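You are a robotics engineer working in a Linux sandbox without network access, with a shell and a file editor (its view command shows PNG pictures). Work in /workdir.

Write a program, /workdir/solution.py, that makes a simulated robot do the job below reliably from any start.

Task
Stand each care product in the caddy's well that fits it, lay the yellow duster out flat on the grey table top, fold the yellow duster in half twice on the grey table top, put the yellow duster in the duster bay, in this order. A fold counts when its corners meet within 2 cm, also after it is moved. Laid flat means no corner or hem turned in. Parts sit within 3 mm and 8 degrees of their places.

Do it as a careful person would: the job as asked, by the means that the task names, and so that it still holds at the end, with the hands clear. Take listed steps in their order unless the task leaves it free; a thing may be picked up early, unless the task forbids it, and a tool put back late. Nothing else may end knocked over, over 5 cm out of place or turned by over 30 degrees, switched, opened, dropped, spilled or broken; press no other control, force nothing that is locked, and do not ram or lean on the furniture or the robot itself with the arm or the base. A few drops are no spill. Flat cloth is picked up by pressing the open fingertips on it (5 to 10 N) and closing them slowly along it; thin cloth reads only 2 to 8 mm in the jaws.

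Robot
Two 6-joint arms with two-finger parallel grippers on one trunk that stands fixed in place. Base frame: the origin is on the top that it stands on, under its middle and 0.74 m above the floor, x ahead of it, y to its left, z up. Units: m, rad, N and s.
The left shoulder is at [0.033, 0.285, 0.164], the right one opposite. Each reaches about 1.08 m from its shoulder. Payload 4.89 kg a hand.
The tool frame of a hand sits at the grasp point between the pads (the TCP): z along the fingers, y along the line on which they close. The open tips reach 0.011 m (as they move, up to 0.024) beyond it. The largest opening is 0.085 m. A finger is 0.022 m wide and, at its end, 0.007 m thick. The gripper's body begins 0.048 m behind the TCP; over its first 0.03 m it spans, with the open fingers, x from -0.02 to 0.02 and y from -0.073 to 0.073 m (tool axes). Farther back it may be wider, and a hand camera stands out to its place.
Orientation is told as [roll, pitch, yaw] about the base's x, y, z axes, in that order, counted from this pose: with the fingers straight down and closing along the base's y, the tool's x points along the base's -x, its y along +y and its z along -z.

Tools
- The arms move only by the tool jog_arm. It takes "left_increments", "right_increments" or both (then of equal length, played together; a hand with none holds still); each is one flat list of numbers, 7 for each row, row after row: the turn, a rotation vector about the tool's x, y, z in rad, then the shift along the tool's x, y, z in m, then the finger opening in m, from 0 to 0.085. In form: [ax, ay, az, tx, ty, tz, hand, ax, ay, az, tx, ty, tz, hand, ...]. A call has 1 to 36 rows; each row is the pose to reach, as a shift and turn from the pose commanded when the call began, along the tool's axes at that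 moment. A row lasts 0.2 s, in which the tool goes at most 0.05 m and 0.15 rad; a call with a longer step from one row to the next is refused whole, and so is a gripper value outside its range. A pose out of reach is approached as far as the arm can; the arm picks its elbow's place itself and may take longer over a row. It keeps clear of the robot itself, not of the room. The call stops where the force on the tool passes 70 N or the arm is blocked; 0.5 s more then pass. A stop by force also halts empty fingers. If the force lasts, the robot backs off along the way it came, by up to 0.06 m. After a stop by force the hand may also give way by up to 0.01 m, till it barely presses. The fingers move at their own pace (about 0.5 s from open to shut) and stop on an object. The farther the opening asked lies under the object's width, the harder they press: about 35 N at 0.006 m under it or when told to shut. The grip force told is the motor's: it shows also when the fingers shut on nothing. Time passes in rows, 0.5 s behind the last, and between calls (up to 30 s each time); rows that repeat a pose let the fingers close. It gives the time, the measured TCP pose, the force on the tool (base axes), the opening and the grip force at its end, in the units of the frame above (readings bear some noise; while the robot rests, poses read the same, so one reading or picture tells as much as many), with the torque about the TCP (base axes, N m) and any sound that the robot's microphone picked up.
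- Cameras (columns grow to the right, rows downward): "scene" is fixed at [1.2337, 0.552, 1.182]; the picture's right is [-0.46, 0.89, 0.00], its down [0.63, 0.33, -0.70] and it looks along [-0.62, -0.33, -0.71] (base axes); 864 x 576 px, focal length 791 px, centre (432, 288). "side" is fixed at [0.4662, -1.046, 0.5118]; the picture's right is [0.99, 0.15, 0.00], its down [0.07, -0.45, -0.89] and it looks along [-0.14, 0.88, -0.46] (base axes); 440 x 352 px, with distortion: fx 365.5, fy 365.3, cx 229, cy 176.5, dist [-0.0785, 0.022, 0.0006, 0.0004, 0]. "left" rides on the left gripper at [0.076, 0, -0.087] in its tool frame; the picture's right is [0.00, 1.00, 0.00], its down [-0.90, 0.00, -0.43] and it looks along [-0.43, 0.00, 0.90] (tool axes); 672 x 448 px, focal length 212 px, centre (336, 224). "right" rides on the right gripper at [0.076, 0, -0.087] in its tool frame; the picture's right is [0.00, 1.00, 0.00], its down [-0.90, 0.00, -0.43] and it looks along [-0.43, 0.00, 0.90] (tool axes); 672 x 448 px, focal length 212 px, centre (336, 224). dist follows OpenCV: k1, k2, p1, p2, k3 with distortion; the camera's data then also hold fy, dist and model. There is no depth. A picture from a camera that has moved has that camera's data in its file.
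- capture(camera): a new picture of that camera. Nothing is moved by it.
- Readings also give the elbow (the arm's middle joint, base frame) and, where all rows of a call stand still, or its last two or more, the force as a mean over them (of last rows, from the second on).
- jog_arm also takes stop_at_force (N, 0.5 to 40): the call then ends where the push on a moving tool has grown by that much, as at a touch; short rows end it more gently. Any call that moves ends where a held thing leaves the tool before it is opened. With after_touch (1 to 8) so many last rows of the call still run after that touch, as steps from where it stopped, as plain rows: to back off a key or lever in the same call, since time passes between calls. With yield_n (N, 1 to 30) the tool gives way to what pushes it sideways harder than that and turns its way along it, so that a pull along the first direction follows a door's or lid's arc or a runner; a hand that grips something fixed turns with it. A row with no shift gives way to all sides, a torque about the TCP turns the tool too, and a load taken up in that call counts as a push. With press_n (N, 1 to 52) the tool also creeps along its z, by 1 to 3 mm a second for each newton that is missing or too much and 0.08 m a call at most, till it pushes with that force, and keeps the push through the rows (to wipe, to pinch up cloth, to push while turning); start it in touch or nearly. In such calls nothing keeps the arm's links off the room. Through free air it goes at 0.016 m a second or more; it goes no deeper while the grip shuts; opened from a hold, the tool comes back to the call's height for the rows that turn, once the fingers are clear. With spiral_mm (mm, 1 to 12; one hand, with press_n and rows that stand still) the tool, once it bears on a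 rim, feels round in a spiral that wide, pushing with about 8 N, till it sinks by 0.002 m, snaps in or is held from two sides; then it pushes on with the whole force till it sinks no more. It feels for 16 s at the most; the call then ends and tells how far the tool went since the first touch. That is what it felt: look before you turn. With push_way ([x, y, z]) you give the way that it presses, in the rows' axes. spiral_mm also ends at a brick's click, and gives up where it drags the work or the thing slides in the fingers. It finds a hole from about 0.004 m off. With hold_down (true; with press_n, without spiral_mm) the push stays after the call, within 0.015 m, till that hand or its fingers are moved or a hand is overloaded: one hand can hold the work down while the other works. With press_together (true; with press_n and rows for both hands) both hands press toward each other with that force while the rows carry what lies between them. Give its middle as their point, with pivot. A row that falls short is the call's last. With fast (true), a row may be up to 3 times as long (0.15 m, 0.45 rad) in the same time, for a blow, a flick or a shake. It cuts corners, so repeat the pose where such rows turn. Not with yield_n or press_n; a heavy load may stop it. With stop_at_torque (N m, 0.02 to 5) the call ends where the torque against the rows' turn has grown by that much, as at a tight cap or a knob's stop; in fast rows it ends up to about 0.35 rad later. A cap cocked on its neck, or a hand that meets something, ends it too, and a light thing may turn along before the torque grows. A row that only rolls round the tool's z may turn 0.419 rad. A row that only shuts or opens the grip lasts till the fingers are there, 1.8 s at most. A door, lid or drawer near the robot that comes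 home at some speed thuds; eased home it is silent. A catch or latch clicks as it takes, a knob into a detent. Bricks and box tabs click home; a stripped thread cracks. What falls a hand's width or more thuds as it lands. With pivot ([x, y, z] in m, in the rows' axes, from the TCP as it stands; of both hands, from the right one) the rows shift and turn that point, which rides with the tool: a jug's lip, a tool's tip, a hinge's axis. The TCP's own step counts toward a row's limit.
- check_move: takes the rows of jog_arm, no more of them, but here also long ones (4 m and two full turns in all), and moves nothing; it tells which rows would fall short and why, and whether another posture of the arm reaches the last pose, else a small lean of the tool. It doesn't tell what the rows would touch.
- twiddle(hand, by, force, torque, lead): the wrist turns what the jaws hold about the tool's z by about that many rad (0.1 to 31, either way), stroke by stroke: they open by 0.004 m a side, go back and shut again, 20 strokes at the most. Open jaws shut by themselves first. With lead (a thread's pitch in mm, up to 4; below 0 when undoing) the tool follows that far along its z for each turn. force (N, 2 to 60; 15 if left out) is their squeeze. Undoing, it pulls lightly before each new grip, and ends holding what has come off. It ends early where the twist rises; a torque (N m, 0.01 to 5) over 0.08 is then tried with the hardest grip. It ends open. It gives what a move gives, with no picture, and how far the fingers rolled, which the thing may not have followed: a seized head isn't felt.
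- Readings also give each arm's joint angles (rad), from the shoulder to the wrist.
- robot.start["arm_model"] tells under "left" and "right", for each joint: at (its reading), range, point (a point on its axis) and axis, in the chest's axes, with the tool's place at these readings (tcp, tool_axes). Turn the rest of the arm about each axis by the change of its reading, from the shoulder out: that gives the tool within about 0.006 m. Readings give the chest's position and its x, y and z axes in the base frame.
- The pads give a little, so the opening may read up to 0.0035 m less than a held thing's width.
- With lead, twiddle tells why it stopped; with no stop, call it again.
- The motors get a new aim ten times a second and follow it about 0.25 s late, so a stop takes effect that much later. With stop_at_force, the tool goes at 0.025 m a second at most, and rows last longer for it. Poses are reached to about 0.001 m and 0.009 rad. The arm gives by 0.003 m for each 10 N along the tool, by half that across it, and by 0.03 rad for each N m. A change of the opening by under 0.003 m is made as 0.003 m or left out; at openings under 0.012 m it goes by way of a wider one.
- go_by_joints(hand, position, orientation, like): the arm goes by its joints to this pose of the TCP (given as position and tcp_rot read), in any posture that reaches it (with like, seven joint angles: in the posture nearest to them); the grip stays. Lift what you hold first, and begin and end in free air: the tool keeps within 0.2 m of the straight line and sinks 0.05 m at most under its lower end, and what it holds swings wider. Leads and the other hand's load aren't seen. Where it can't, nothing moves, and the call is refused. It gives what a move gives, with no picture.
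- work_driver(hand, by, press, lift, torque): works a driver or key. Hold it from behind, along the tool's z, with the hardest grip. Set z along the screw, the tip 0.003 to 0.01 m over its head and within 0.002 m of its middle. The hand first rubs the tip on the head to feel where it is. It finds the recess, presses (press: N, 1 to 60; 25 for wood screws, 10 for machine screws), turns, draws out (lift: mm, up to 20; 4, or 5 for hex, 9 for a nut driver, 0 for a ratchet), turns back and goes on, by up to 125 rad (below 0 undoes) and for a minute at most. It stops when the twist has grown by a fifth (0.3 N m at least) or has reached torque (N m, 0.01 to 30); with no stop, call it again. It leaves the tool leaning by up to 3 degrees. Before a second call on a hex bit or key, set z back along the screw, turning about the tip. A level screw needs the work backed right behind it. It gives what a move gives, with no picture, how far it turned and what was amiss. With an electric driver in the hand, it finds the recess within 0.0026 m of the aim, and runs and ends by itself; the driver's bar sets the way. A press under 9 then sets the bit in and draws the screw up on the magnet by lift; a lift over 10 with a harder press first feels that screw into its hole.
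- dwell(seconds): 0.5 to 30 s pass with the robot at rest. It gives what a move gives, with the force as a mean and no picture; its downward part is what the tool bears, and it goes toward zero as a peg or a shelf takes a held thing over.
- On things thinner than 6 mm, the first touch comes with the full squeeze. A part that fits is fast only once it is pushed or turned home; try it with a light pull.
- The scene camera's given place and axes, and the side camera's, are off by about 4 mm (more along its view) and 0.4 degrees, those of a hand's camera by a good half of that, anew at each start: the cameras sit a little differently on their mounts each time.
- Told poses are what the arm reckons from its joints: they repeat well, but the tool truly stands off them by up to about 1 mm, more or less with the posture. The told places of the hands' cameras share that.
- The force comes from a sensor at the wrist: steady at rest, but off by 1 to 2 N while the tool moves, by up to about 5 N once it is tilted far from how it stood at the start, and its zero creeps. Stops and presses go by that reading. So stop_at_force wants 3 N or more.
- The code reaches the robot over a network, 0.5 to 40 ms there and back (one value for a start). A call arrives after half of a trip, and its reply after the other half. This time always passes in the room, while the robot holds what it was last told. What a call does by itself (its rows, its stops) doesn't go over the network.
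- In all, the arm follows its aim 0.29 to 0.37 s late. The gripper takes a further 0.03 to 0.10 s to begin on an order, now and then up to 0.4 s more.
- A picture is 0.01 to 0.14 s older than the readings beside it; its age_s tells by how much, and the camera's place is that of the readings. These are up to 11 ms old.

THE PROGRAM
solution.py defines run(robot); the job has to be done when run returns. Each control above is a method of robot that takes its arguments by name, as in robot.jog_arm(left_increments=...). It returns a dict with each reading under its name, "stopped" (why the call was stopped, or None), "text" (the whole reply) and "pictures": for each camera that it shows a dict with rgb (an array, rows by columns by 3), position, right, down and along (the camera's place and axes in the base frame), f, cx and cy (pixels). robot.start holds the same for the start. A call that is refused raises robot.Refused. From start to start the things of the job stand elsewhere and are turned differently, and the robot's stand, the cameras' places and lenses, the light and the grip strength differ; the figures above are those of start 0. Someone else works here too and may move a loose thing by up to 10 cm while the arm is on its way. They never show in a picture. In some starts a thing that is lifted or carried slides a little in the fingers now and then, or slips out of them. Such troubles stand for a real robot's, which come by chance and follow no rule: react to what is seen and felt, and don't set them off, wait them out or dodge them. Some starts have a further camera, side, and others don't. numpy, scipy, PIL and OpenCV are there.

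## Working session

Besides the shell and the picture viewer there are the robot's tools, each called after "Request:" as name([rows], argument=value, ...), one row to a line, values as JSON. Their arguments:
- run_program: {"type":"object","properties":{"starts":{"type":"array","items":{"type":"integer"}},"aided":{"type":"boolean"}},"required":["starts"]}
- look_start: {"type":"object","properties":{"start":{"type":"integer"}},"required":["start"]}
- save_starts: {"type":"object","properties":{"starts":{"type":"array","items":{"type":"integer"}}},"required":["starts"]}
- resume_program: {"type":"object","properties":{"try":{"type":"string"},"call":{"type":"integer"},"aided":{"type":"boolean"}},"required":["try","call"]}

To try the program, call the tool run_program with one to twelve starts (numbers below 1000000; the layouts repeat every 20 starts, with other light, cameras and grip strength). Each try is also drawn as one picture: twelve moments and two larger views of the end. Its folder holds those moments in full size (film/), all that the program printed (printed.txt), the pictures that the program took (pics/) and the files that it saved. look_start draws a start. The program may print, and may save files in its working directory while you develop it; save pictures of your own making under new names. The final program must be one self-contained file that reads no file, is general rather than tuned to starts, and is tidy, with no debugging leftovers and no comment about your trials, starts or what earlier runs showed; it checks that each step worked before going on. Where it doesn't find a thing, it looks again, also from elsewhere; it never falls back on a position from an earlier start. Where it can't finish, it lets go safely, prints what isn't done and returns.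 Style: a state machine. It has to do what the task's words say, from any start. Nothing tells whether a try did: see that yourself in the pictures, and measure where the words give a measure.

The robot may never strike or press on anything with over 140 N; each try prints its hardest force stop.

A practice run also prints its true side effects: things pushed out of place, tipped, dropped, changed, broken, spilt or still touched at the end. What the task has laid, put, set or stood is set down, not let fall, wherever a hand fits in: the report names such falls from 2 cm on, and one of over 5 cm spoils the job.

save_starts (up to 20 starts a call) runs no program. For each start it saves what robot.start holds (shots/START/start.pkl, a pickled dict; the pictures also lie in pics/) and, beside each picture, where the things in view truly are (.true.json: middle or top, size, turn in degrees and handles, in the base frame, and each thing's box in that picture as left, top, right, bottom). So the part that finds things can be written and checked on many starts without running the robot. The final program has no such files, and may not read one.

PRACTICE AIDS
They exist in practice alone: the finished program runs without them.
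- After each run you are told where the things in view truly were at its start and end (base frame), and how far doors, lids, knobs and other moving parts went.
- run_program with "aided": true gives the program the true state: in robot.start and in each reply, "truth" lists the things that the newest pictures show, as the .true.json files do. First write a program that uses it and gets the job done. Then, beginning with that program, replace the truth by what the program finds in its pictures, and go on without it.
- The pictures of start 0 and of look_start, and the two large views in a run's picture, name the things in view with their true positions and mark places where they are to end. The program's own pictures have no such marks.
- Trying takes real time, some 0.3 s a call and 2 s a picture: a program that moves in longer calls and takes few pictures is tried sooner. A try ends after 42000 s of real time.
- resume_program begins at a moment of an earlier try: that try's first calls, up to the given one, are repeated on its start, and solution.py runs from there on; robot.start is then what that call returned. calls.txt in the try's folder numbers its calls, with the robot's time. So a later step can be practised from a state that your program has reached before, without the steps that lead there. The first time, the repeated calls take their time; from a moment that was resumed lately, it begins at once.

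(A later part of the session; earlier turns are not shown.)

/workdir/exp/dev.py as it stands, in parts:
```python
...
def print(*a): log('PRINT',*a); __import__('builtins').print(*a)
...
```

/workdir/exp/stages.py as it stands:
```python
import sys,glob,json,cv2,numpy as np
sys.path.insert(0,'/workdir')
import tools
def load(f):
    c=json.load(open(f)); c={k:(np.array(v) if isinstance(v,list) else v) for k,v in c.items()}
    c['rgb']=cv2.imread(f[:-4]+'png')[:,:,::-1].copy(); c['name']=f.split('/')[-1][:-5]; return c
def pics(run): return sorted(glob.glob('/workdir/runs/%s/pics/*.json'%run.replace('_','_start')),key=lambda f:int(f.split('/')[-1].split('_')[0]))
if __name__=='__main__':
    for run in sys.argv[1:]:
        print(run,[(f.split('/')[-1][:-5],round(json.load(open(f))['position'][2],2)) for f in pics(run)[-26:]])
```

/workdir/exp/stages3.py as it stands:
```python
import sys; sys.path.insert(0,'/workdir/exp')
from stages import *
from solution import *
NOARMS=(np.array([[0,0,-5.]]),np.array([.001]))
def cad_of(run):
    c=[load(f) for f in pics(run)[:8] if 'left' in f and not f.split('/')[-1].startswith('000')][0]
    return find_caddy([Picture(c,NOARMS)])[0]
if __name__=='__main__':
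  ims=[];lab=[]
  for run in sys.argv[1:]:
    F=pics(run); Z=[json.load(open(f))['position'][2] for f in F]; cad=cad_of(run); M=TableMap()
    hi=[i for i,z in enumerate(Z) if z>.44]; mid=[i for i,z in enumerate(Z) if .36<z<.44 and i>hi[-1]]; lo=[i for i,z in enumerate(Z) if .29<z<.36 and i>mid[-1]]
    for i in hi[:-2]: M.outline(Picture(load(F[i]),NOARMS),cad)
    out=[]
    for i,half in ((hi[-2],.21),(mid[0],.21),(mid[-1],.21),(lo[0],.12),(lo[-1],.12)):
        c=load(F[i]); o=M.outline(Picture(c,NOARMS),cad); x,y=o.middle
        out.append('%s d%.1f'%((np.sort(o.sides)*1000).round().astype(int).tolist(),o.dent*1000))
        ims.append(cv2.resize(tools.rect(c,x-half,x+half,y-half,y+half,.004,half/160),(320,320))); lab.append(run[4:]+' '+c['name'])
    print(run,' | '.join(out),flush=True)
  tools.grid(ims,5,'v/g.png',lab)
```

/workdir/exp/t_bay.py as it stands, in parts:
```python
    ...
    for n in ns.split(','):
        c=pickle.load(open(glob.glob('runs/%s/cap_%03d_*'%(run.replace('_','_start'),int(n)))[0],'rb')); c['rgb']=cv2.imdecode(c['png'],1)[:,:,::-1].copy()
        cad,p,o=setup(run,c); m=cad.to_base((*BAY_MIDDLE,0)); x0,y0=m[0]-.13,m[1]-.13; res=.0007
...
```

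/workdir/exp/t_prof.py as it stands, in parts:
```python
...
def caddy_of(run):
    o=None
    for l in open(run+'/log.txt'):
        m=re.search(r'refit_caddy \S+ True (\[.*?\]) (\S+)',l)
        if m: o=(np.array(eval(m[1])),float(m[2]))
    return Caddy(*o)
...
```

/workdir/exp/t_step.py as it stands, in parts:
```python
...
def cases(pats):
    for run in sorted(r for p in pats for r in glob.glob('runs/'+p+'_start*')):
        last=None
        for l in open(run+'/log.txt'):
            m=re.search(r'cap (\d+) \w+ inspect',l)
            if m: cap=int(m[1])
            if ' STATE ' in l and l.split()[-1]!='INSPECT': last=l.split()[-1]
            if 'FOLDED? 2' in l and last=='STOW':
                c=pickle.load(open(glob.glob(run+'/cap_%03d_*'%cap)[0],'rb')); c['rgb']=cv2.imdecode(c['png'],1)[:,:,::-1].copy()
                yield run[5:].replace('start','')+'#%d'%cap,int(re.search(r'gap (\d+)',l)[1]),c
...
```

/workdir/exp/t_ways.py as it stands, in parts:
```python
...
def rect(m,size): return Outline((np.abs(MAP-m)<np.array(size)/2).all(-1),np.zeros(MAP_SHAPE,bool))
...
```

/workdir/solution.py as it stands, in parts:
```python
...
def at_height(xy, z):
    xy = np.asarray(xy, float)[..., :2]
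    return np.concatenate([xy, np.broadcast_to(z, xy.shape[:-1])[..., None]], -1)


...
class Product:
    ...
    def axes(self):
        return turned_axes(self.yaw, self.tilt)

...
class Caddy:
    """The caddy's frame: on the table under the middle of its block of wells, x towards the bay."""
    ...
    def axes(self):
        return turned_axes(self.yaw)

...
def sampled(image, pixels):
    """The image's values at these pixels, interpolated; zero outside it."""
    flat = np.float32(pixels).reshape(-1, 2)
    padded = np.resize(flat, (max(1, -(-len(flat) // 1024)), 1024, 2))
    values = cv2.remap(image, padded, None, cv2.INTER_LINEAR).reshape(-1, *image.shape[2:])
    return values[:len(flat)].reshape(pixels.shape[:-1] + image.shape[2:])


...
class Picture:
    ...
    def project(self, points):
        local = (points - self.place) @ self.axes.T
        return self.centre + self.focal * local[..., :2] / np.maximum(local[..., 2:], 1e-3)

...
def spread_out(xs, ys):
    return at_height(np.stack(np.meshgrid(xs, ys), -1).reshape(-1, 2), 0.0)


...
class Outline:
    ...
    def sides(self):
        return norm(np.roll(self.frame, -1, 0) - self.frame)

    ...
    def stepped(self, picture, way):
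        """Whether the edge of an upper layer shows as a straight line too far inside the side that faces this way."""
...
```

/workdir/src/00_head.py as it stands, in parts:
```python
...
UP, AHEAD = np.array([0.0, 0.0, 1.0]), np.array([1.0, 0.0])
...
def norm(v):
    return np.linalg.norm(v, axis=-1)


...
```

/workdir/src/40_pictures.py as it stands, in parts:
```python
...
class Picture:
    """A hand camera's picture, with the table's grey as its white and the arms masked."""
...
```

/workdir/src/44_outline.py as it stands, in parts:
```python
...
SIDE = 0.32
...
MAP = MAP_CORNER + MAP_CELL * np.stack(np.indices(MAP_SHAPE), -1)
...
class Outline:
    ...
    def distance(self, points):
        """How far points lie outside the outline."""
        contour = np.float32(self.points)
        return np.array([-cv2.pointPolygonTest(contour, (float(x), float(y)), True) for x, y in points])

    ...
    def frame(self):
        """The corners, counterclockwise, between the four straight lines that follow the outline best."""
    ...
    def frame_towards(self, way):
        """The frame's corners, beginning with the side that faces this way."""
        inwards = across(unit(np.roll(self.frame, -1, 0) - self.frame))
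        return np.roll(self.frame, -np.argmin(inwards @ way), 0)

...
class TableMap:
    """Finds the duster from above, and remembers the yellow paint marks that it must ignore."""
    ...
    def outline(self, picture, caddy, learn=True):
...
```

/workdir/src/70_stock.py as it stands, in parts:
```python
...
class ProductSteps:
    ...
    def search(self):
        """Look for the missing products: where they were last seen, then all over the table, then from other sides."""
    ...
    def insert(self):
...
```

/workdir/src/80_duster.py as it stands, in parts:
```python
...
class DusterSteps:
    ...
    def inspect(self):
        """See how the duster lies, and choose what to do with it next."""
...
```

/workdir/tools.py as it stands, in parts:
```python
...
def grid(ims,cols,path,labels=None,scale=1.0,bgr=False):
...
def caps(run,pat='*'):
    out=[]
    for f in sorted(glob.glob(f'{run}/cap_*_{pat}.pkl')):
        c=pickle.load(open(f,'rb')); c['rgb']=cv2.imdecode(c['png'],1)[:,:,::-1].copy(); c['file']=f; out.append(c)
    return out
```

View /workdir/v/g.png

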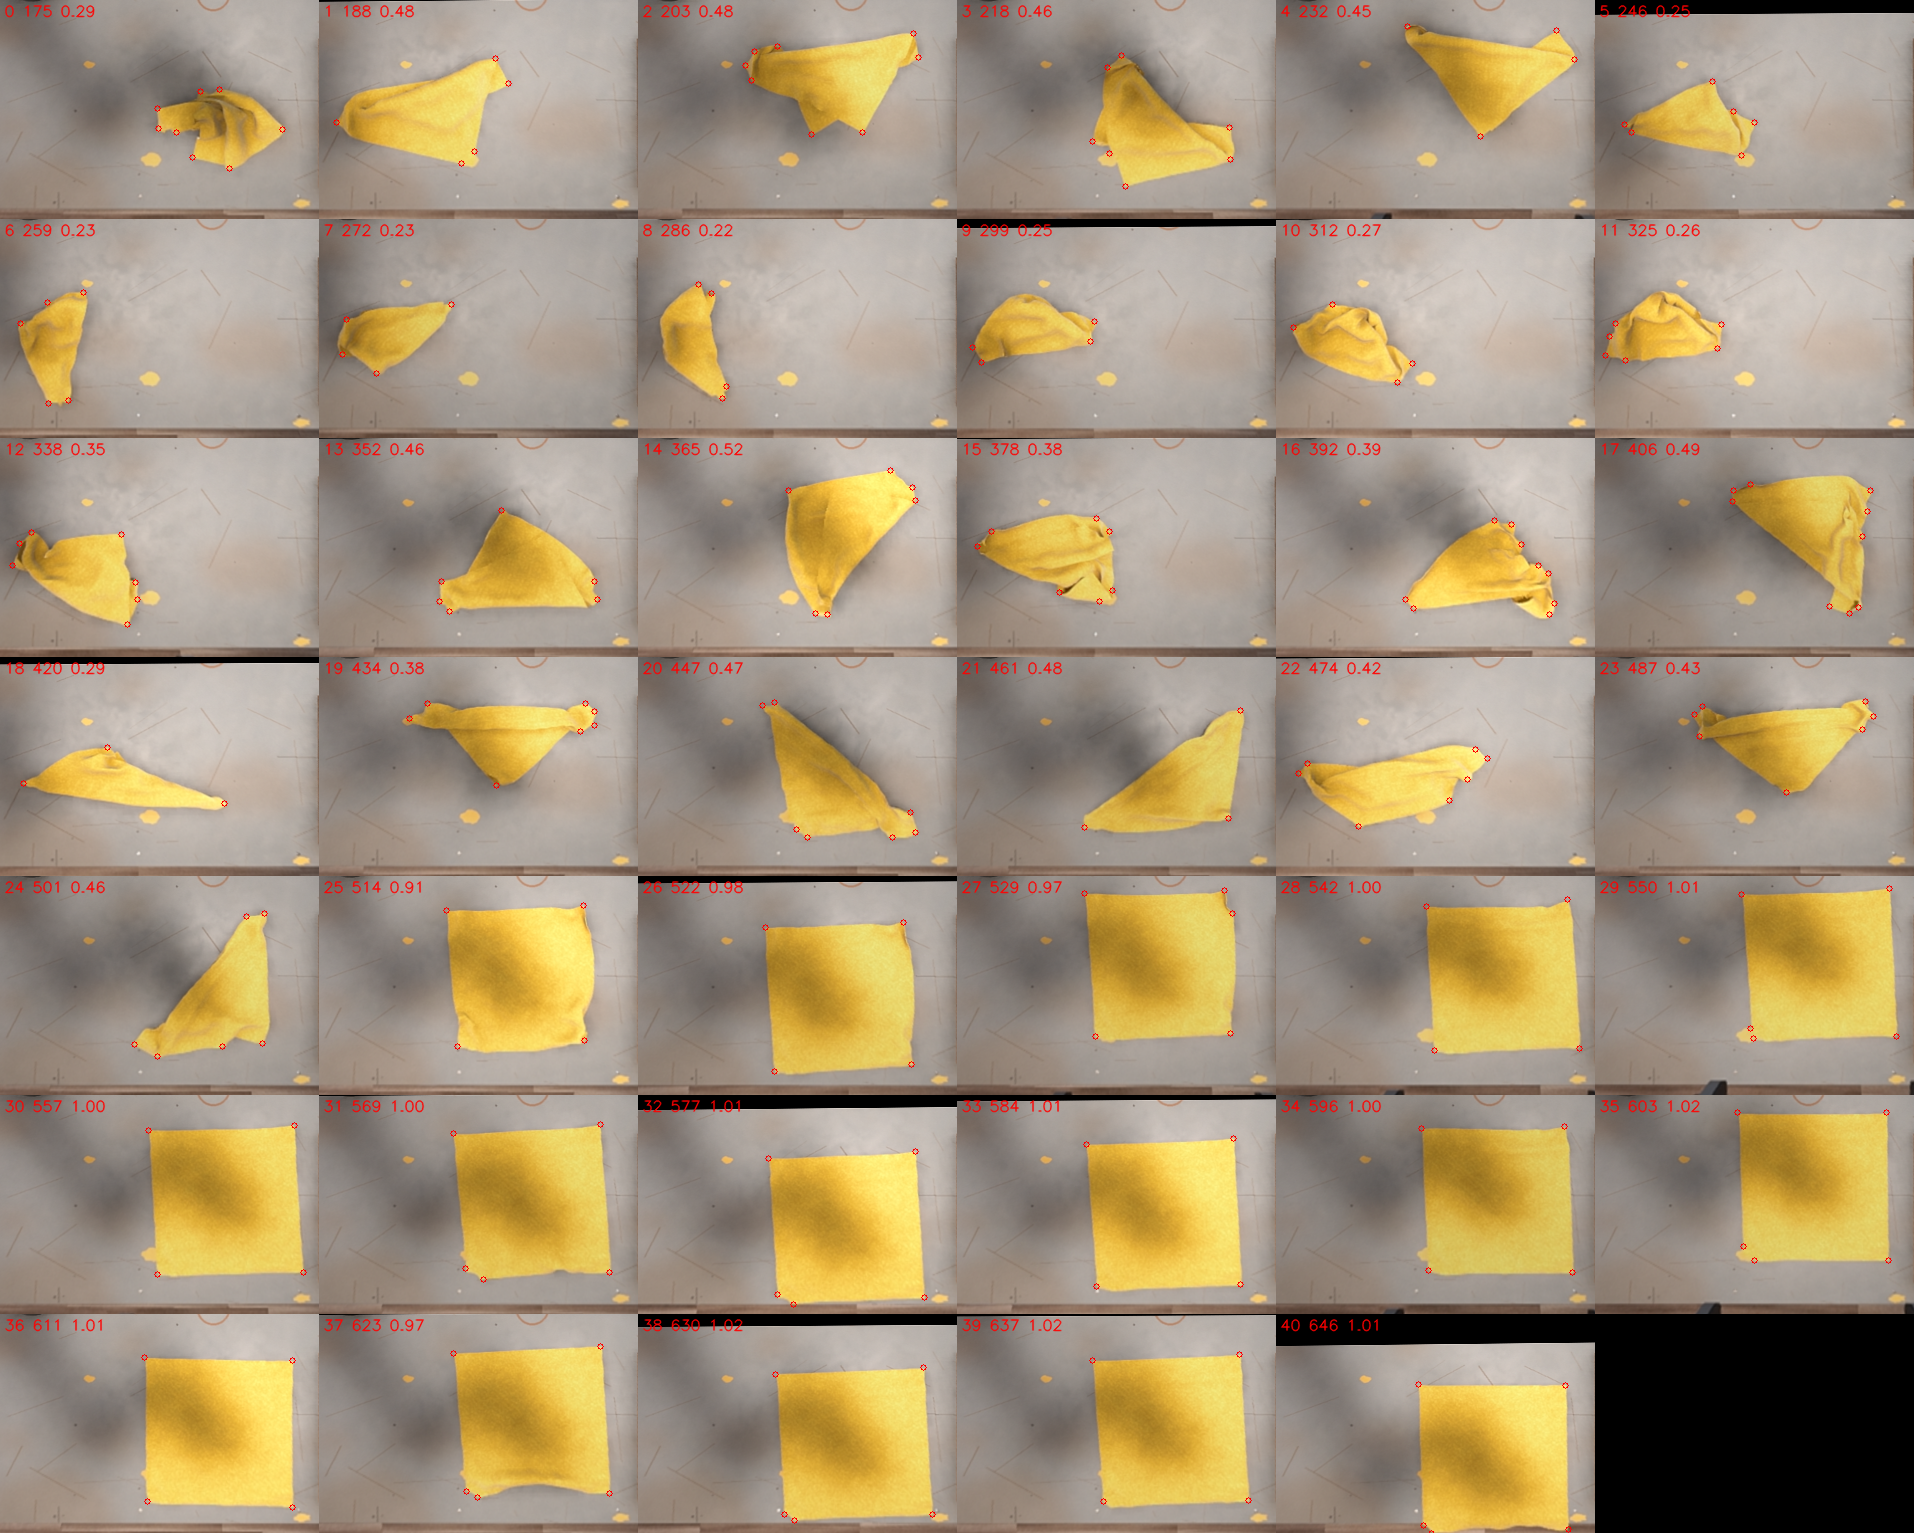

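```bash
cd /workdir && cat > exp/unf2.py <<'EOF'
import sys; sys.path.insert(0,'/workdir/exp')
from stages3 import *
run=sys.argv[1]; a,b=int(sys.argv[2]),int(sys.argv[3])
F=[f for f in pics(run)[12:] if json.load(open(f))['position'][2]>.44]; cad=cad_of(run); M=TableMap(); ims=[];lab=[]
for n,f in enumerate(F):
    c=load(f); o=M.outline(Picture(c,NOARMS),cad)
    if not o or not a<=n<b: continue
    fr=o.frame_towards(AHEAD); x,y=fr[0]
    T=tools.rect(c,x-.07,x+.02,y-.02,y+.07,.002,.0004).copy(); U=lambda p:(int((p[1]-y+.02)/.0004),int((p[0]-x+.07)/.0004))
    for q in o.points[::2]: cv2.circle(T,U(q),1,(255,0,0),-1)
    cv2.circle(T,U(fr[0]),2,(0,0,255),-1)
    print(n,c['name'],'area %.3f'%(o.area/SIDE**2),(o.sides*1000).round(),'dent %.1f'%(o.dent*1e3),'corner gaps',(o.distance(fr)*1e3).round(1))
    ims.append(T); lab.append('%d %s'%(n,c['name'][:3]))
tools.grid(ims,7,'v/g.png',lab)
EOF
python3 exp/unf2.py 086_1002 27 41; cp v/g.png v/g1.png; python3 - <<'EOF'
import sys; sys.path.insert(0,'/workdir/exp')
from stages import *
F=[f for f in pics('086_1002') if int(f.split('/')[-1].split('_')[0])>=623]
cs=[load(f) for f in F if load(f)['position'][2]<.3]
tools.grid([c['rgb'] for c in cs],4,'/workdir/v/g2.png',[c['name'] for c in cs],.7)
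EOF
```

```text
27 529_right area 0.970 [323. 319. 306. 309.] dent 14.8 corner gaps [ 5.7  6.  14.8 -0.8]
28 542_right area 0.997 [321. 322. 321. 308.] dent 7.8 corner gaps [7.8 3.6 3.6 3.9]
29 550_right area 1.010 [325. 322. 317. 317.] dent 8.2 corner gaps [8.2 3.1 0.2 2. ]
30 557_right area 1.004 [318. 320. 321. 317.] dent 6.7 corner gaps [ 6.7  0.8 -1.   1.1]
31 569_right area 1.000 [324. 320. 317. 314.] dent 17.3 corner gaps [17.3  1.5  0.5  3. ]
32 577_right area 1.012 [324. 321. 322. 317.] dent 15.1 corner gaps [15.1  1.9  0.9  3.1]
33 584_right area 1.011 [324. 322. 318. 317.] dent 8.7 corner gaps [ 8.7  1.4 -0.9  2.5]
34 596_right area 0.999 [323. 322. 318. 312.] dent 8.8 corner gaps [8.8 2.1 4.7 4.8]
35 603_right area 1.017 [326. 322. 318. 321.] dent 18.7 corner gaps [18.7  1.2  0.7  2.5]
36 611_right area 1.009 [322. 320. 321. 317.] dent 9.7 corner gaps [ 9.7  0.6 -0.   1.7]
37 623_right area 0.972 [325. 304. 317. 308.] dent 10.9 corner gaps [3.2 1.1 1.7 2.4]
38 630_right area 1.025 [324. 321. 324. 321.] dent 12.4 corner gaps [12.4  1.5  0.7  2.4]
39 637_right area 1.018 [326. 322. 319. 319.] dent 7.6 corner gaps [7.6 1.6 0.7 2.2]
40 646_right area 1.005 [325. 323. 319. 310.] dent 12.2 corner gaps [12.2 -4.1  1.4  2.3]
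```

View /workdir/v/g1.png

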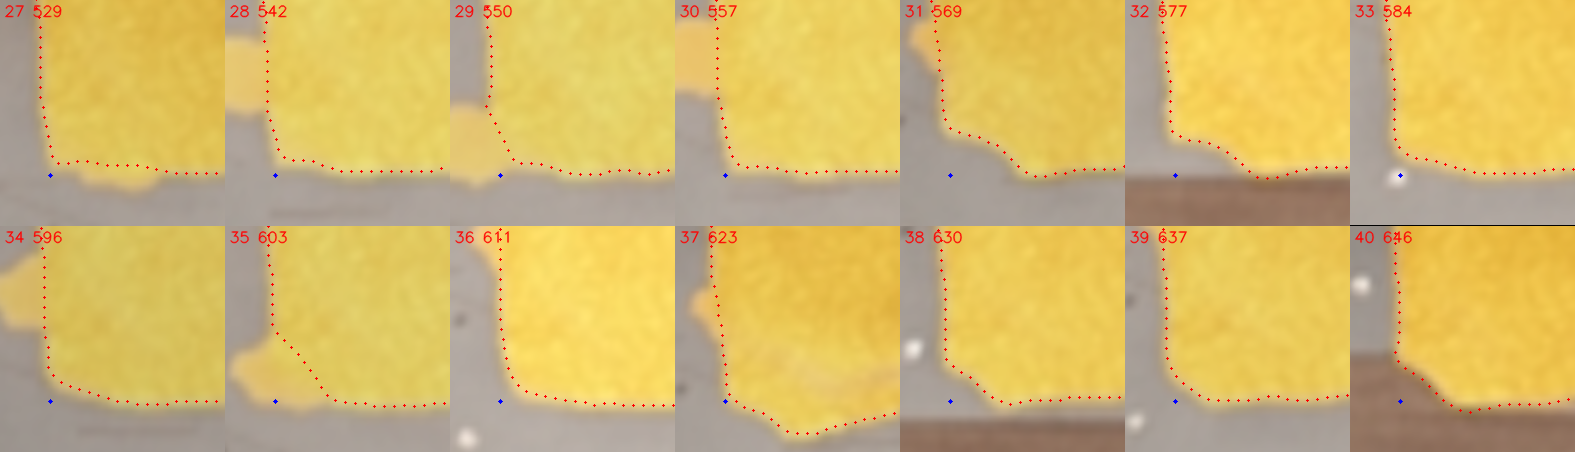

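View /workdir/v/g2.png

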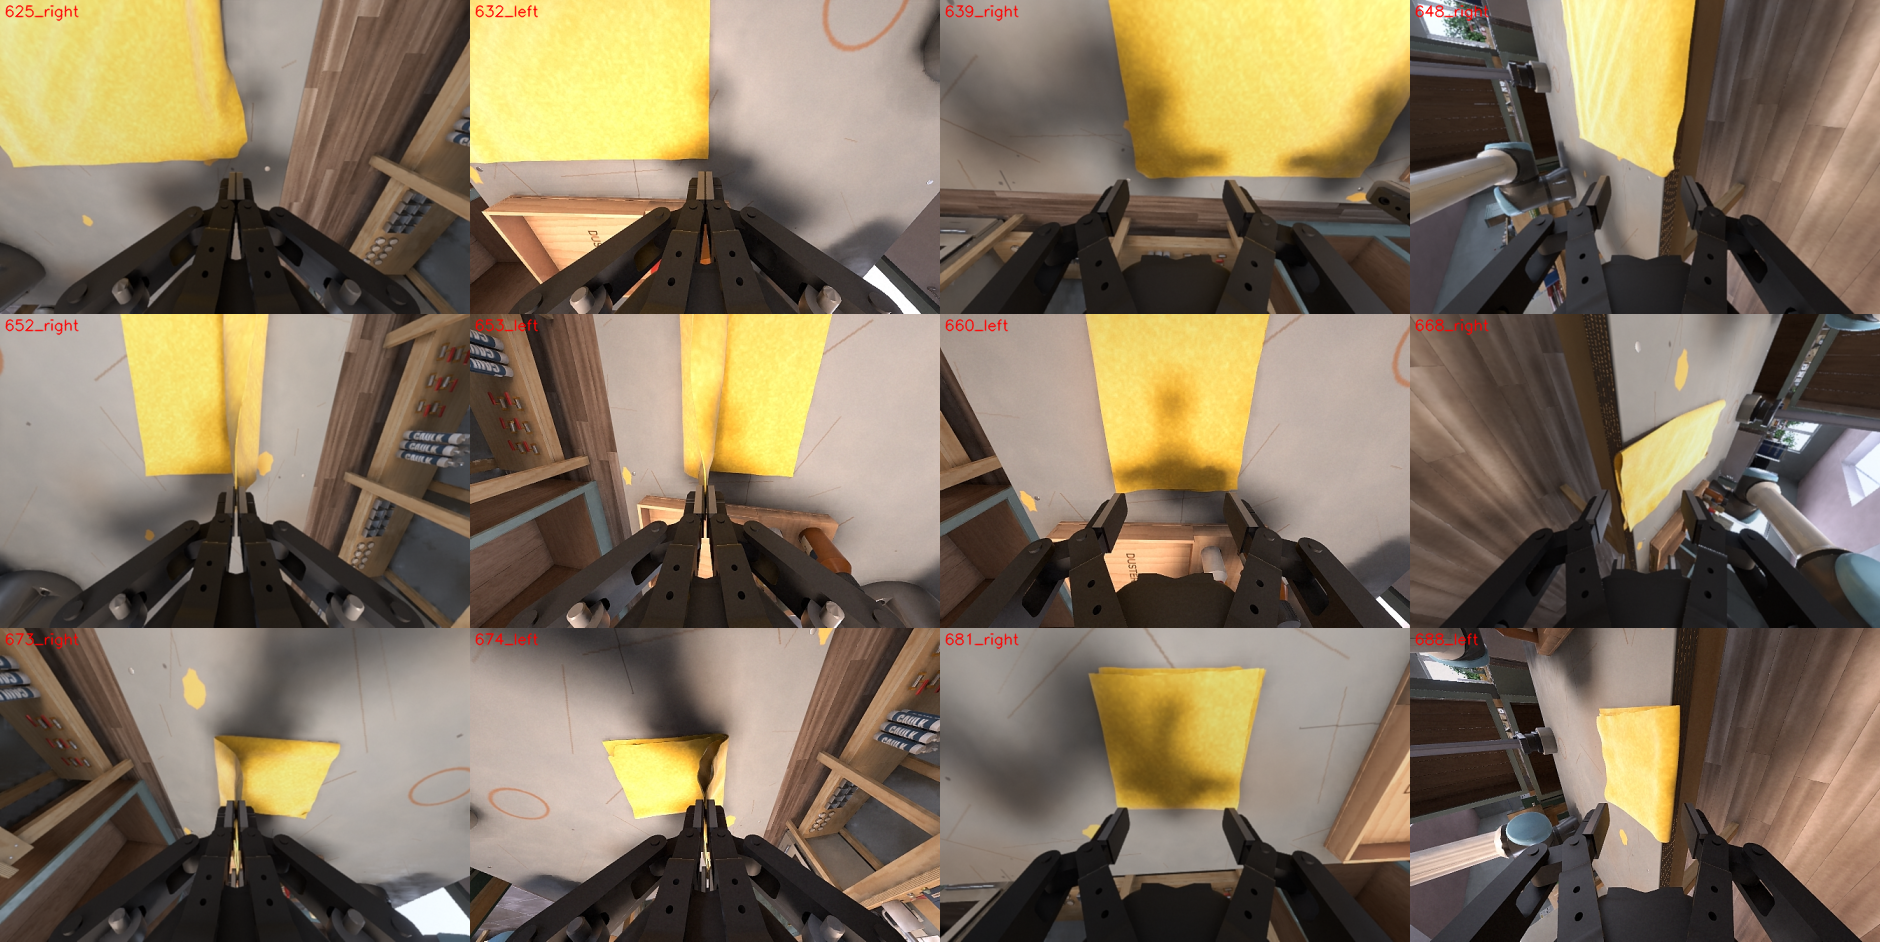

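```bash
cd /workdir; for r in runs/086_start*; do echo $r $(stat -c %y $r/solution.py | cut -c12-19) $(stat -c %y $r/film.png | cut -c12-19) $(stat -c %y $r/pics/$(ls -t $r/pics | head -1) | cut -c12-19) $(tail -1 $r/calls.txt); done; grep -n "STATE\|  find \|lies_flat" runs/085_start71/log.txt | sed -n '/INSPECT/,$p' | sed 's/corners \[.*TRUE/TRUE/' | cut -c1-330 | head -70
```

```text
runs/086_start1000 07:48:08 00:00:00 00:00:00 260 505.9 s jog_arm
runs/086_start1001 07:48:09 00:00:00 00:00:00 247 483.6 s jog_arm
runs/086_start1002 07:47:34 00:00:00 00:00:00 637 1407.7 s jog_arm
runs/086_start1003 07:48:08 00:00:00 00:00:00 256 506.1 s jog_arm
runs/086_start1004 07:48:06 00:00:00 00:00:00 417 876.4 s jog_arm
runs/086_start1005 07:48:12 00:00:00 00:00:00 270 522.2 s jog_arm
runs/086_start1006 07:47:35 00:00:00 00:00:00 293 574.5 s jog_arm
runs/086_start1007 07:48:05 00:00:00 00:00:00 329 636.6 s jog_arm
runs/086_start1008 07:47:31 00:00:00 00:00:00 301 612.6 s jog_arm
runs/086_start1009 07:47:35 00:00:00 00:00:00 281 547.6 s jog_arm
runs/086_start1010 07:47:34 00:00:00 00:00:00 231 449.0 s jog_arm
runs/086_start1011 07:47:35 00:00:00 00:00:00 252 503.9 s jog_arm
540:[456.1 c199] STATE INSPECT
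543:[459.5 c201]   find 0.4s area 0.325 cut 0.00 sides [244.0, 158.0, 256.0, 139.0] dent 64 TRUE 0.32 0.071 [[0.294, -0.12, 0.001], [0.226, -0.027, 0.001], [0.251, 0.09, 0.001], [0.367, -0.067, 0.001]] pairs [90.0, 115.0, 120.0, 147.0, 195.0, 214.0]
544:[459.5 c201]   lies_flat 0.0s False
546:[459.5 c201] STATE HANG
559:[482.3 c211] STATE INSPECT
562:[484.3 c213]   find 0.4s area 0.687 cut 0.00 sides [300.0, 311.0, 273.0, 276.0] dent 70 TRUE 0.67 0.045 [[0.375, -0.299, 0.001], [0.36, -0.06, 0.001], [0.518, -0.207, 0.001], [0.382, -0.499, 0.003]] pairs [170.0, 200.0, 216.0, 239.0, 322.0, 440.0]
563:[484.3 c213]   lies_flat 0.0s False
565:[484.3 c213] STATE OPEN_OUT
579:[511.5 c224] STATE INSPECT
582:[514.6 c226]   find 0.4s area 0.599 cut 0.00 sides [257.0, 210.0, 380.0, 220.0] dent 57 TRUE 0.57 0.036 [[0.254, -0.072, 0.001], [0.429, 0.134, 0.002], [0.448, -0.068, 0.001], [0.438, -0.292, 0.001]] pairs [194.0, 203.0, 224.0, 270.0, 287.0, 426.0]
583:[514.6 c226]   lies_flat 0.0s False
585:[514.6 c226] STATE SPREAD
600:[538.8 c237] STATE INSPECT
603:[542.3 c239]   find 0.4s area 0.994 cut 0.00 sides [329.0, 302.0, 315.0, 332.0] dent 17 TRUE 0.96 0.018 [[0.174, -0.218, 0.001], [0.172, 0.106, 0.005], [0.486, 0.112, 0.001], [0.426, -0.177, 0.001]] pairs [255.0, 295.0, 314.0, 324.0, 380.0, 454.0]
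604:[542.3 c239]   lies_flat 0.0s False
606:[542.3 c239] STATE SMOOTH
614:[551.4 c244] STATE INSPECT
617:[554.8 c246]   find 0.4s area 1.018 cut 0.00 sides [314.0, 314.0, 332.0, 331.0] dent 27 TRUE 0.98 0.014 [[0.143, -0.215, 0.001], [0.145, 0.11, 0.005], [0.468, 0.109, 0.001], [0.412, -0.173, 0.001]] pairs [272.0, 288.0, 323.0, 325.0, 389.0, 459.0]
618:[554.8 c246]   lies_flat 0.0s False
620:[554.8 c246] STATE SMOOTH
628:[563.4 c251] STATE INSPECT
631:[566.5 c253]   find 0.4s area 0.997 cut 0.00 sides [304.0, 308.0, 330.0, 334.0] dent 19 TRUE 0.96 0.012 [[0.198, -0.211, 0.001], [0.204, 0.115, 0.005], [0.527, 0.116, 0.001], [0.463, -0.159, 0.001]] pairs [270.0, 282.0, 323.0, 326.0, 377.0, 464.0]
632:[566.5 c253]   lies_flat 0.0s False
634:[566.5 c253] STATE SPREAD
647:[590.0 c263] STATE INSPECT
650:[593.2 c265]   find 0.4s area 1.006 cut 0.00 sides [333.0, 304.0, 314.0, 334.0] dent 27 TRUE 0.97 0.012 [[0.204, -0.235, 0.001], [0.156, 0.083, 0.005], [0.471, 0.138, 0.001], [0.451, -0.141, 0.001]] pairs [264.0, 280.0, 320.0, 322.0, 370.0, 459.0]
651:[593.2 c265]   lies_flat 0.0s False
653:[593.2 c265] STATE SMOOTH
661:[601.9 c270] STATE INSPECT
664:[604.9 c272]   find 0.4s area 0.995 cut 0.00 sides [334.0, 302.0, 312.0, 329.0] dent 23 TRUE 0.96 0.01 [[0.242, -0.207, 0.001], [0.209, 0.113, 0.005], [0.529, 0.156, 0.001], [0.497, -0.12, 0.001]] pairs [269.0, 278.0, 322.0, 323.0, 370.0, 463.0]
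665:[604.9 c272]   lies_flat 0.0s False
667:[604.9 c272] STATE SMOOTH
675:[613.8 c277] STATE INSPECT
678:[617.2 c279]   find 0.4s area 1.007 cut 0.00 sides [335.0, 307.0, 312.0, 330.0] dent 23 TRUE 0.97 0.009 [[0.231, -0.205, 0.001], [0.181, 0.117, 0.005], [0.503, 0.169, 0.001], [0.488, -0.108, 0.001]] pairs [275.0, 277.0, 326.0, 326.0, 381.0, 462.0]
679:[617.2 c279]   lies_flat 0.0s False
681:[617.2 c279] STATE SPREAD
694:[640.1 c289] STATE INSPECT
697:[643.6 c291]   find 0.4s area 1.017 cut 0.00 sides [317.0, 315.0, 324.0, 334.0] dent 26 TRUE 0.98 0.008 [[0.156, -0.212, 0.001], [0.17, 0.114, 0.004], [0.495, 0.106, 0.001], [0.432, -0.165, 0.001]] pairs [278.0, 280.0, 325.0, 326.0, 383.0, 465.0]
698:[643.6 c291]   lies_flat 0.0s False
700:[643.6 c291] STATE SMOOTH
708:[652.7 c296] STATE INSPECT
711:[656.1 c298]   find 0.4s area 1.019 cut 0.00 sides [314.0, 315.0, 331.0, 331.0] dent 26 TRUE 0.98 0.008 [[0.129, -0.21, 0.001], [0.143, 0.117, 0.005], [0.469, 0.106, 0.001], [0.405, -0.163, 0.001]] pairs [277.0, 280.0, 326.0, 327.0, 383.0, 464.0]
712:[656.1 c298]   lies_flat 0.0s False
714:[656.1 c298] STATE SMOOTH
722:[664.8 c303] STATE INSPECT
725:[668.0 c305]   find 0.4s area 1.002 cut 0.00 sides [302.0, 314.0, 329.0, 334.0] dent 22 TRUE 0.97 0.008 [[0.182, -0.201, 0.001], [0.205, 0.124, 0.005], [0.531, 0.107, 0.001], [0.452, -0.163, 0.001]] pairs [273.0, 281.0, 326.0, 326.0, 379.0, 465.0]
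726:[668.0 c305]   lies_flat 0.0s False
728:[668.0 c305] STATE SPREAD
737:[677.6 c310] STATE RECOVER_DUSTER
743:[690.0 c315] STATE INSPECT
748:[695.1 c319]   find 0.7s area 0.355 cut 0.00 sides [213.0, 175.0, 284.0, 155.0] dent 69 TRUE 0.35 0.051 [[0.164, 0.168, 0.001], [0.434, 0.107, 0.001], [0.187, 0.094, 0.003], [0.259, 0.017, 0.001]] pairs [78.0, 105.0, 178.0, 197.0, 247.0, 277.0]
749:[695.1 c319]   lies_flat 0.0s False
751:[695.1 c319] STATE HANG
764:[720.2 c329] STATE INSPECT
767:[722.3 c331]   find 0.4s area 0.450 cut 0.00 sides [318.0, 183.0, 207.0, 206.0] dent 55 TRUE 0.44 0.031 [[0.497, -0.264, 0.001], [0.422, -0.474, 0.001], [0.375, -0.254, 0.009], [0.298, -0.159, 0.023]] pairs [123.0, 123.0, 223.0, 225.0, 226.0, 339.0]
768:[722.3 c331]   lies_flat 0.0s False
770:[722.3 c331] STATE OPEN_OUT
785:[753.4 c342] STATE INSPECT
788:[756.9 c344]   find 0.4s area 0.467 cut 0.00 sides [329.0, 202.0, 214.0, 197.0] dent 59 TRUE 0.46 0.024 [[0.394, -0.074, 0.001], [0.267, -0.293, 0.002], [0.412, -0.13, 0.001], [0.22, 0.065, 0.007]] pairs [59.0, 218.0, 223.0, 253.0, 274.0, 361.0]
789:[756.9 c344]   lies_flat 0.0s False
791:[756.9 c344] STATE SPREAD
799:[766.0 c348] STATE RECOVER_DUSTER
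```

```bash
cd /workdir && cat > exp/gaps.py <<'EOF'
import sys; sys.path.insert(0,'/workdir'); sys.path.insert(0,'/workdir/exp')
from t_prof import *
rows=[]
for run in sorted(glob.glob('runs/08[345]_start*')):
    cad=caddy_of(run); M=TableMap(); L=open(run+'/log.txt').read().split('\n'); prev=None; st={}; cap=None; last=None
    for l in L:
        if ' STATE ' in l:
            s=l.split()[-1]
            if s!='INSPECT': last=s
        m=re.search(r'cap (\d+) \w+ inspect',l)
        if m: cap=int(m[1]); st[cap]=[last,None]
        if 'lies_flat' in l and cap: st[cap][1]=l.split()[-1]
    out=[]
    for f in sorted(glob.glob(run+'/cap_*inspect.pkl')):
        c=pickle.load(open(f,'rb')); n=int(f.split('cap_')[1][:3])
        if st[n][1] is None: continue
        c['rgb']=cv2.imdecode(c['png'],1)[:,:,::-1].copy(); o=M.outline(Picture(c,c['arms'],c['mount']),cad)
        d=c['truth']['yellow duster']
        if not o or o.area<.95*SIDE**2: continue
        tc=np.array(d['own_corners']); g=o.distance(o.frame); i=g.argmax(); j=norm(tc[:,:2]-o.frame[i]).argmin()
        mark=M.marks[norm(MAP-o.frame[i])<.012].any()
        out.append('%s%s#%d g%.0f%s/t%.0f z%.0f'%(st[n][0][:2],'*' if st[n][1]=='True' else '',n,g[i]*1e3,'m' if mark else '',norm(tc[j,:2]-o.frame[i])*1e3,tc[j,2]*1e3))
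    print(run[5:],' | '.join(out),flush=True)
EOF
python3 exp/gaps.py
```

```text
083_start22 SP#52 g7/t7 z5 | SM*#54 g4/t4 z5
083_start23 SP#59 g6/t7 z9 | SM*#61 g6/t7 z9
083_start24 SP#62 g11/t12 z2 | SM*#64 g10/t12 z11
083_start26 
083_start27 SP#57 g5/t13 z1 | SM#59 g17m/t7 z2 | SM*#61 g7/t11 z3
083_start28 SP#54 g5/t8 z7 | SM*#56 g3/t6 z8
083_start29 SP#53 g18/t17 z4 | SM#55 g17/t17 z5 | SM#57 g15/t13 z4 | SP#59 g7/t6 z3 | SM*#61 g7/t6 z3
083_start30 SP#55 g7/t7 z1 | SM#57 g6/t8 z7 | SM*#59 g3/t4 z6
083_start31 SP#57 g12/t11 z4 | SM*#59 g4m/t3 z5
083_start33 SM#56 g7/t5 z7 | SP#58 g13/t12 z3 | SM*#60 g6/t7 z1
083_start36 SP#64 g10/t11 z14 | SM#66 g9/t10 z14 | SM*#68 g3/t3 z9
083_start38 SP#53 g11/t8 z1 | SM#55 g11/t8 z1 | SM#57 g12/t12 z1 | SP#59 g7/t5 z1 | SM*#61 g5/t2 z1
084_start40 SM#58 g11/t14 z10 | SP#60 g7/t4 z1 | SM#62 g6/t8 z5 | SM*#64 g4/t4 z4 | SP#96 g11/t8 z1 | SM#98 g8/t8 z3 | SM*#100 g5/t4 z1
084_start41 SP#53 g6/t7 z4 | SM#55 g7/t8 z4 | SM*#57 g4/t6 z4 | SP#89 g7/t6 z1 | SM#91 g7/t6 z1 | SM*#93 g5/t1 z1
084_start42 SP#68 g7/t9 z9 | SM#70 g7/t9 z9 | SM*#72 g7/t4 z1
084_start45 
084_start46 SP#53 g12/t11 z4 | SM*#55 g5/t4 z5 | SP#95 g23/t33 z35 | SM#97 g24/t33 z35 | SM#99 g15/t19 z20 | SP#101 g12/t16 z20 | SM#103 g13m/t22 z1 | SM*#105 g7/t10 z1
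084_start48 SP#52 g7/t6 z1 | SM#54 g5/t3 z4 | SM*#56 g3/t4 z1
084_start49 SM#58 g13/t13 z5 | SP#60 g11/t18 z5 | SM*#62 g8/t9 z5
084_start50 SP#53 g9/t11 z4 | SM#55 g8/t5 z7 | SM*#57 g4/t1 z5 | SP#100 g6/t2 z5 | SM#102 g4/t6 z1 | SM*#104 g4/t4 z1
084_start51 SP#65 g8/t8 z3 | SM#67 g27m/t7 z3 | SM#69 g11/t10 z3 | SP#71 g7/t6 z4 | SM*#73 g4/t4 z4
084_start52 SM#65 g5/t4 z1 | SM*#67 g4/t3 z1 | SP#87 g14/t17 z6 | SM#89 g14/t20 z7 | SM#91 g12/t17 z7 | SP#93 g10/t13 z7 | SM*#95 g10/t13 z7
084_start54 
084_start55 SP#99 g23/t39 z1 | SM#101 g23/t40 z1 | SM#103 g13/t12 z1
085_start61 SP#54 g12/t9 z3 | SM#56 g9/t12 z11 | SM#58 g9/t8 z4 | SP#60 g8/t7 z1 | SM#62 g14m/t8 z1 | SM*#64 g7/t7 z1
085_start62 SP#88 g19/t30 z1 | RE#89 g19/t30 z1 | SP#91 g9/t7 z1 | SM#93 g18m/t3 z1 | SM#95 g5/t5 z1 | SP#103 g10/t8 z1 | SM#105 g18m/t3 z1 | SM*#107 g6/t6 z1
085_start65 SP#66 g10/t20 z16 | SM*#68 g10m/t18 z16
085_start66 SP#57 g11/t7 z1 | SM*#59 g7/t7 z6
085_start68 SP#54 g8/t14 z11 | SM#56 g8/t14 z11 | SM*#58 g4/t4 z1
085_start69 SP#55 g10/t11 z4 | SM#57 g9/t10 z4 | SM*#59 g6/t6 z3
085_start71 SP#77 g17/t54 z1 | SM#79 g27m/t59 z1 | SM#81 g19/t57 z1 | SP#83 g27/t64 z1 | SM#85 g23/t61 z1 | SM#87 g23/t60 z1 | SP#89 g26/t62 z1 | SM#91 g26m/t64 z1 | SM#93 g22/t59 z1
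085_start72 
085_start74 SP#53 g5/t6 z3 | SM#55 g5/t6 z1 | SM*#57 g3/t3 z2
085_start75 SM#65 g5/t9 z5 | SP#67 g4/t3 z5 | SM#69 g4m/t1 z5 | SM*#71 g4/t0 z1
085_start77 SP#52 g9/t10 z5 | SM#54 g7/t8 z6 | SM*#56 g4/t5 z5
085_start79 SP#52 g10/t11 z5 | SM#54 g9/t10 z4 | SM*#56 g3/t3 z6 | SP#80 g11/t12 z1 | SM#82 g10/t11 z1 | SM*#84 g9/t10 z1
```

```bash
cd /workdir && cat > exp/baystats.py <<'EOF'
import sys; sys.path.insert(0,'/workdir'); sys.path.insert(0,'/workdir/exp')
from t_prof import *
import stages3, res086
D=[]
for run in sorted(glob.glob('runs/08[345]_start*')):
    L=open(run+'/log.txt').read().split('\n'); last=None; caps=[]
    for l in L:
        if ' STATE ' in l and l.split()[-1]!='INSPECT': last=l.split()[-1]
        m=re.search(r'cap (\d+) \w+ inspect',l)
        if m: cap=int(m[1])
        if 'FOLDED? 2' in l and last=='STOW': caps.append(cap)
    for n in caps:
        c=pickle.load(open(glob.glob(run+'/cap_%03d_*'%n)[0],'rb')); c['rgb']=cv2.imdecode(c['png'],1)[:,:,::-1].copy()
        tc=np.array(c['truth']['yellow duster']['own_corners'])
        D.append((run[5:].replace('_start','_')+'#%d'%n,norm(tc[:,None]-tc).max(),caddy_of(run),c,c['arms'],c['mount']))
for k,tc in res086.C.items():
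    run='086_%d'%k; tc=np.array(tc)
    D.append((run,norm(tc[:,None]-tc).max(),stages3.cad_of(run),stages3.load(stages3.pics(run)[-1]),stages3.NOARMS,np.zeros(6)))
pickle.dump([(n,g,(cad.origin,cad.yaw),{k:v for k,v in c.items() if k not in('png','truth')},a,m) for n,g,cad,c,a,m in D],open('exp/bay.pkl','wb'))
EOF
python3 exp/baystats.py >/dev/null; cat > exp/baystats2.py <<'EOF'
import sys; sys.path.insert(0,'/workdir'); import pickle,tools
from solution import *
D=sorted(pickle.load(open('/workdir/exp/bay.pkl','rb')),key=lambda d:d[1]); ims=[];lab=[]
for n,g,cad,c,a,m in D:
    cad=Caddy(*cad); p=Picture(c,a,m); o=TableMap().outline(p,cad)
    pts=o.middle+spread_out(*2*[np.arange(-.11,.11,.001)])[:,:2]
    Lg=np.log(sampled(p.colour,p.project(at_height(pts,.01)))[:,:2].mean(-1)+.02).reshape(220,220)
    ins=cv2.erode(cv2.fillPoly(np.zeros((220,220),'u1'),[np.int32((o.points-o.middle+.11)*1000)],1),np.ones((15,15),'u1'))>0
    R=np.abs(ndimage.gaussian_filter(Lg,2.5)-ndimage.gaussian_filter(Lg,6)); w=ndimage.gaussian_filter(ins*1.,6)
    R=np.abs(ndimage.gaussian_filter(Lg*ins,2.5)/np.maximum(ndimage.gaussian_filter(ins*1.,2.5),1e-3)-ndimage.gaussian_filter(Lg*ins,6)/np.maximum(w,1e-3))[ins]
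    print('%-12s gap %4.1f ptp %4.1f max %5.1f min %5.1f dent %4.1f step %-5s rough %.3f %.3f'%(n,g*1e3,np.ptp(o.sides)*1e3,o.sides.max()*1e3,o.sides.min()*1e3,o.dent*1e3,o.stepped(p,-cad.axes[:2,1]),np.percentile(R,99),R.max()))
    if .012<g<.026: x,y=o.middle; ims.append(tools.rect(c,x-.11,x+.11,y-.11,y+.11,.01,.0006)); lab.append('%s %.0f'%(n,g*1e3))
tools.grid(ims,5,'v/g.png',lab)
EOF
python3 exp/baystats2.py
```

```text
086_1003     gap  5.4 ptp  4.4 max 164.0 min 159.6 dent  6.1 step False rough 0.026 0.044
085_77#78    gap  6.2 ptp  4.9 max 169.0 min 164.1 dent  3.9 step False rough 0.030 0.062
086_1007     gap  6.7 ptp  9.3 max 171.8 min 162.5 dent  6.5 step False rough 0.037 0.061
086_1008     gap  6.8 ptp  8.6 max 170.7 min 162.0 dent  3.9 step False rough 0.033 0.050
086_1010     gap  7.0 ptp  2.0 max 164.0 min 161.9 dent  4.6 step False rough 0.041 0.059
085_61#86    gap  7.3 ptp  1.9 max 166.4 min 164.5 dent  6.4 step False rough 0.023 0.050
085_69#81    gap  7.5 ptp  7.5 max 170.4 min 162.9 dent  5.4 step False rough 0.035 0.054
085_75#93    gap  7.7 ptp  7.8 max 170.3 min 162.5 dent  5.1 step False rough 0.030 0.052
086_1009     gap  8.1 ptp  4.2 max 166.4 min 162.3 dent  5.0 step False rough 0.035 0.071
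086_1005     gap  8.1 ptp 10.7 max 169.1 min 158.3 dent  5.4 step False rough 0.030 0.056
086_1006     gap  9.1 ptp  3.3 max 164.8 min 161.5 dent  5.3 step False rough 0.025 0.051
085_74#79    gap  9.7 ptp  8.2 max 170.0 min 161.8 dent  6.8 step False rough 0.031 0.058
085_65#90    gap 10.3 ptp  5.2 max 169.3 min 164.1 dent  4.7 step False rough 0.027 0.055
086_1001     gap 10.5 ptp  3.0 max 165.0 min 162.0 dent  4.3 step False rough 0.025 0.046
083_33#82    gap 11.0 ptp  6.5 max 170.9 min 164.4 dent  6.9 step False rough 0.027 0.048
083_27#83    gap 11.5 ptp  2.7 max 168.4 min 165.8 dent  5.3 step False rough 0.024 0.052
085_79#106   gap 12.2 ptp  2.6 max 168.0 min 165.4 dent  5.0 step False rough 0.034 0.083
086_1000     gap 12.7 ptp  2.5 max 166.5 min 164.0 dent  4.9 step False rough 0.024 0.044
083_24#86    gap 13.2 ptp  4.6 max 169.4 min 164.8 dent  6.7 step False rough 0.027 0.051
085_68#80    gap 14.6 ptp  2.4 max 167.4 min 164.9 dent  5.3 step False rough 0.026 0.049
083_23#85    gap 14.6 ptp 15.5 max 172.7 min 157.1 dent 11.8 step False rough 0.030 0.060
086_1011     gap 16.2 ptp  8.4 max 171.2 min 162.8 dent  9.1 step False rough 0.026 0.052
085_66#83    gap 16.4 ptp  7.4 max 170.9 min 163.4 dent  7.1 step False rough 0.029 0.065
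084_51#95    gap 16.7 ptp 18.8 max 172.9 min 154.0 dent 12.5 step True  rough 0.026 0.041
086_1004     gap 17.2 ptp  3.9 max 167.2 min 163.3 dent  6.4 step False rough 0.034 0.053
083_38#85    gap 18.8 ptp 13.8 max 171.4 min 157.7 dent 10.2 step False rough 0.038 0.063
084_42#96    gap 22.4 ptp 25.7 max 169.9 min 144.2 dent  9.2 step False rough 0.030 0.067
086_1002     gap 23.3 ptp 18.7 max 175.4 min 156.7 dent  7.3 step False rough 0.031 0.067
084_49#84    gap 25.8 ptp 16.6 max 182.9 min 166.3 dent  8.8 step True  rough 0.030 0.050
084_46#127   gap 27.0 ptp 14.3 max 172.4 min 158.1 dent  4.7 step True  rough 0.026 0.053
084_40#122   gap 27.0 ptp 14.6 max 173.5 min 158.8 dent  7.3 step True  rough 0.025 0.066
084_48#78    gap 27.7 ptp 11.9 max 172.2 min 160.3 dent  8.3 step True  rough 0.027 0.049
084_52#117   gap 27.8 ptp  4.9 max 168.7 min 163.8 dent  5.6 step True  rough 0.035 0.059
084_41#79    gap 28.2 ptp  7.4 max 173.7 min 166.2 dent  5.1 step True  rough 0.044 0.074
084_41#115   gap 30.4 ptp 13.3 max 177.6 min 164.3 dent  4.9 step True  rough 0.025 0.052
083_36#92    gap 32.8 ptp 20.9 max 182.4 min 161.5 dent  5.3 step False rough 0.123 0.348
084_50#126   gap 34.3 ptp  8.5 max 175.9 min 167.4 dent  7.1 step True  rough 0.034 0.051
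084_46#77    gap 42.0 ptp 47.5 max 187.5 min 139.9 dent 13.8 step False rough 0.111 0.145
084_40#86    gap 84.3 ptp 38.7 max 205.8 min 167.0 dent 35.8 step True  rough 0.103 0.214
```

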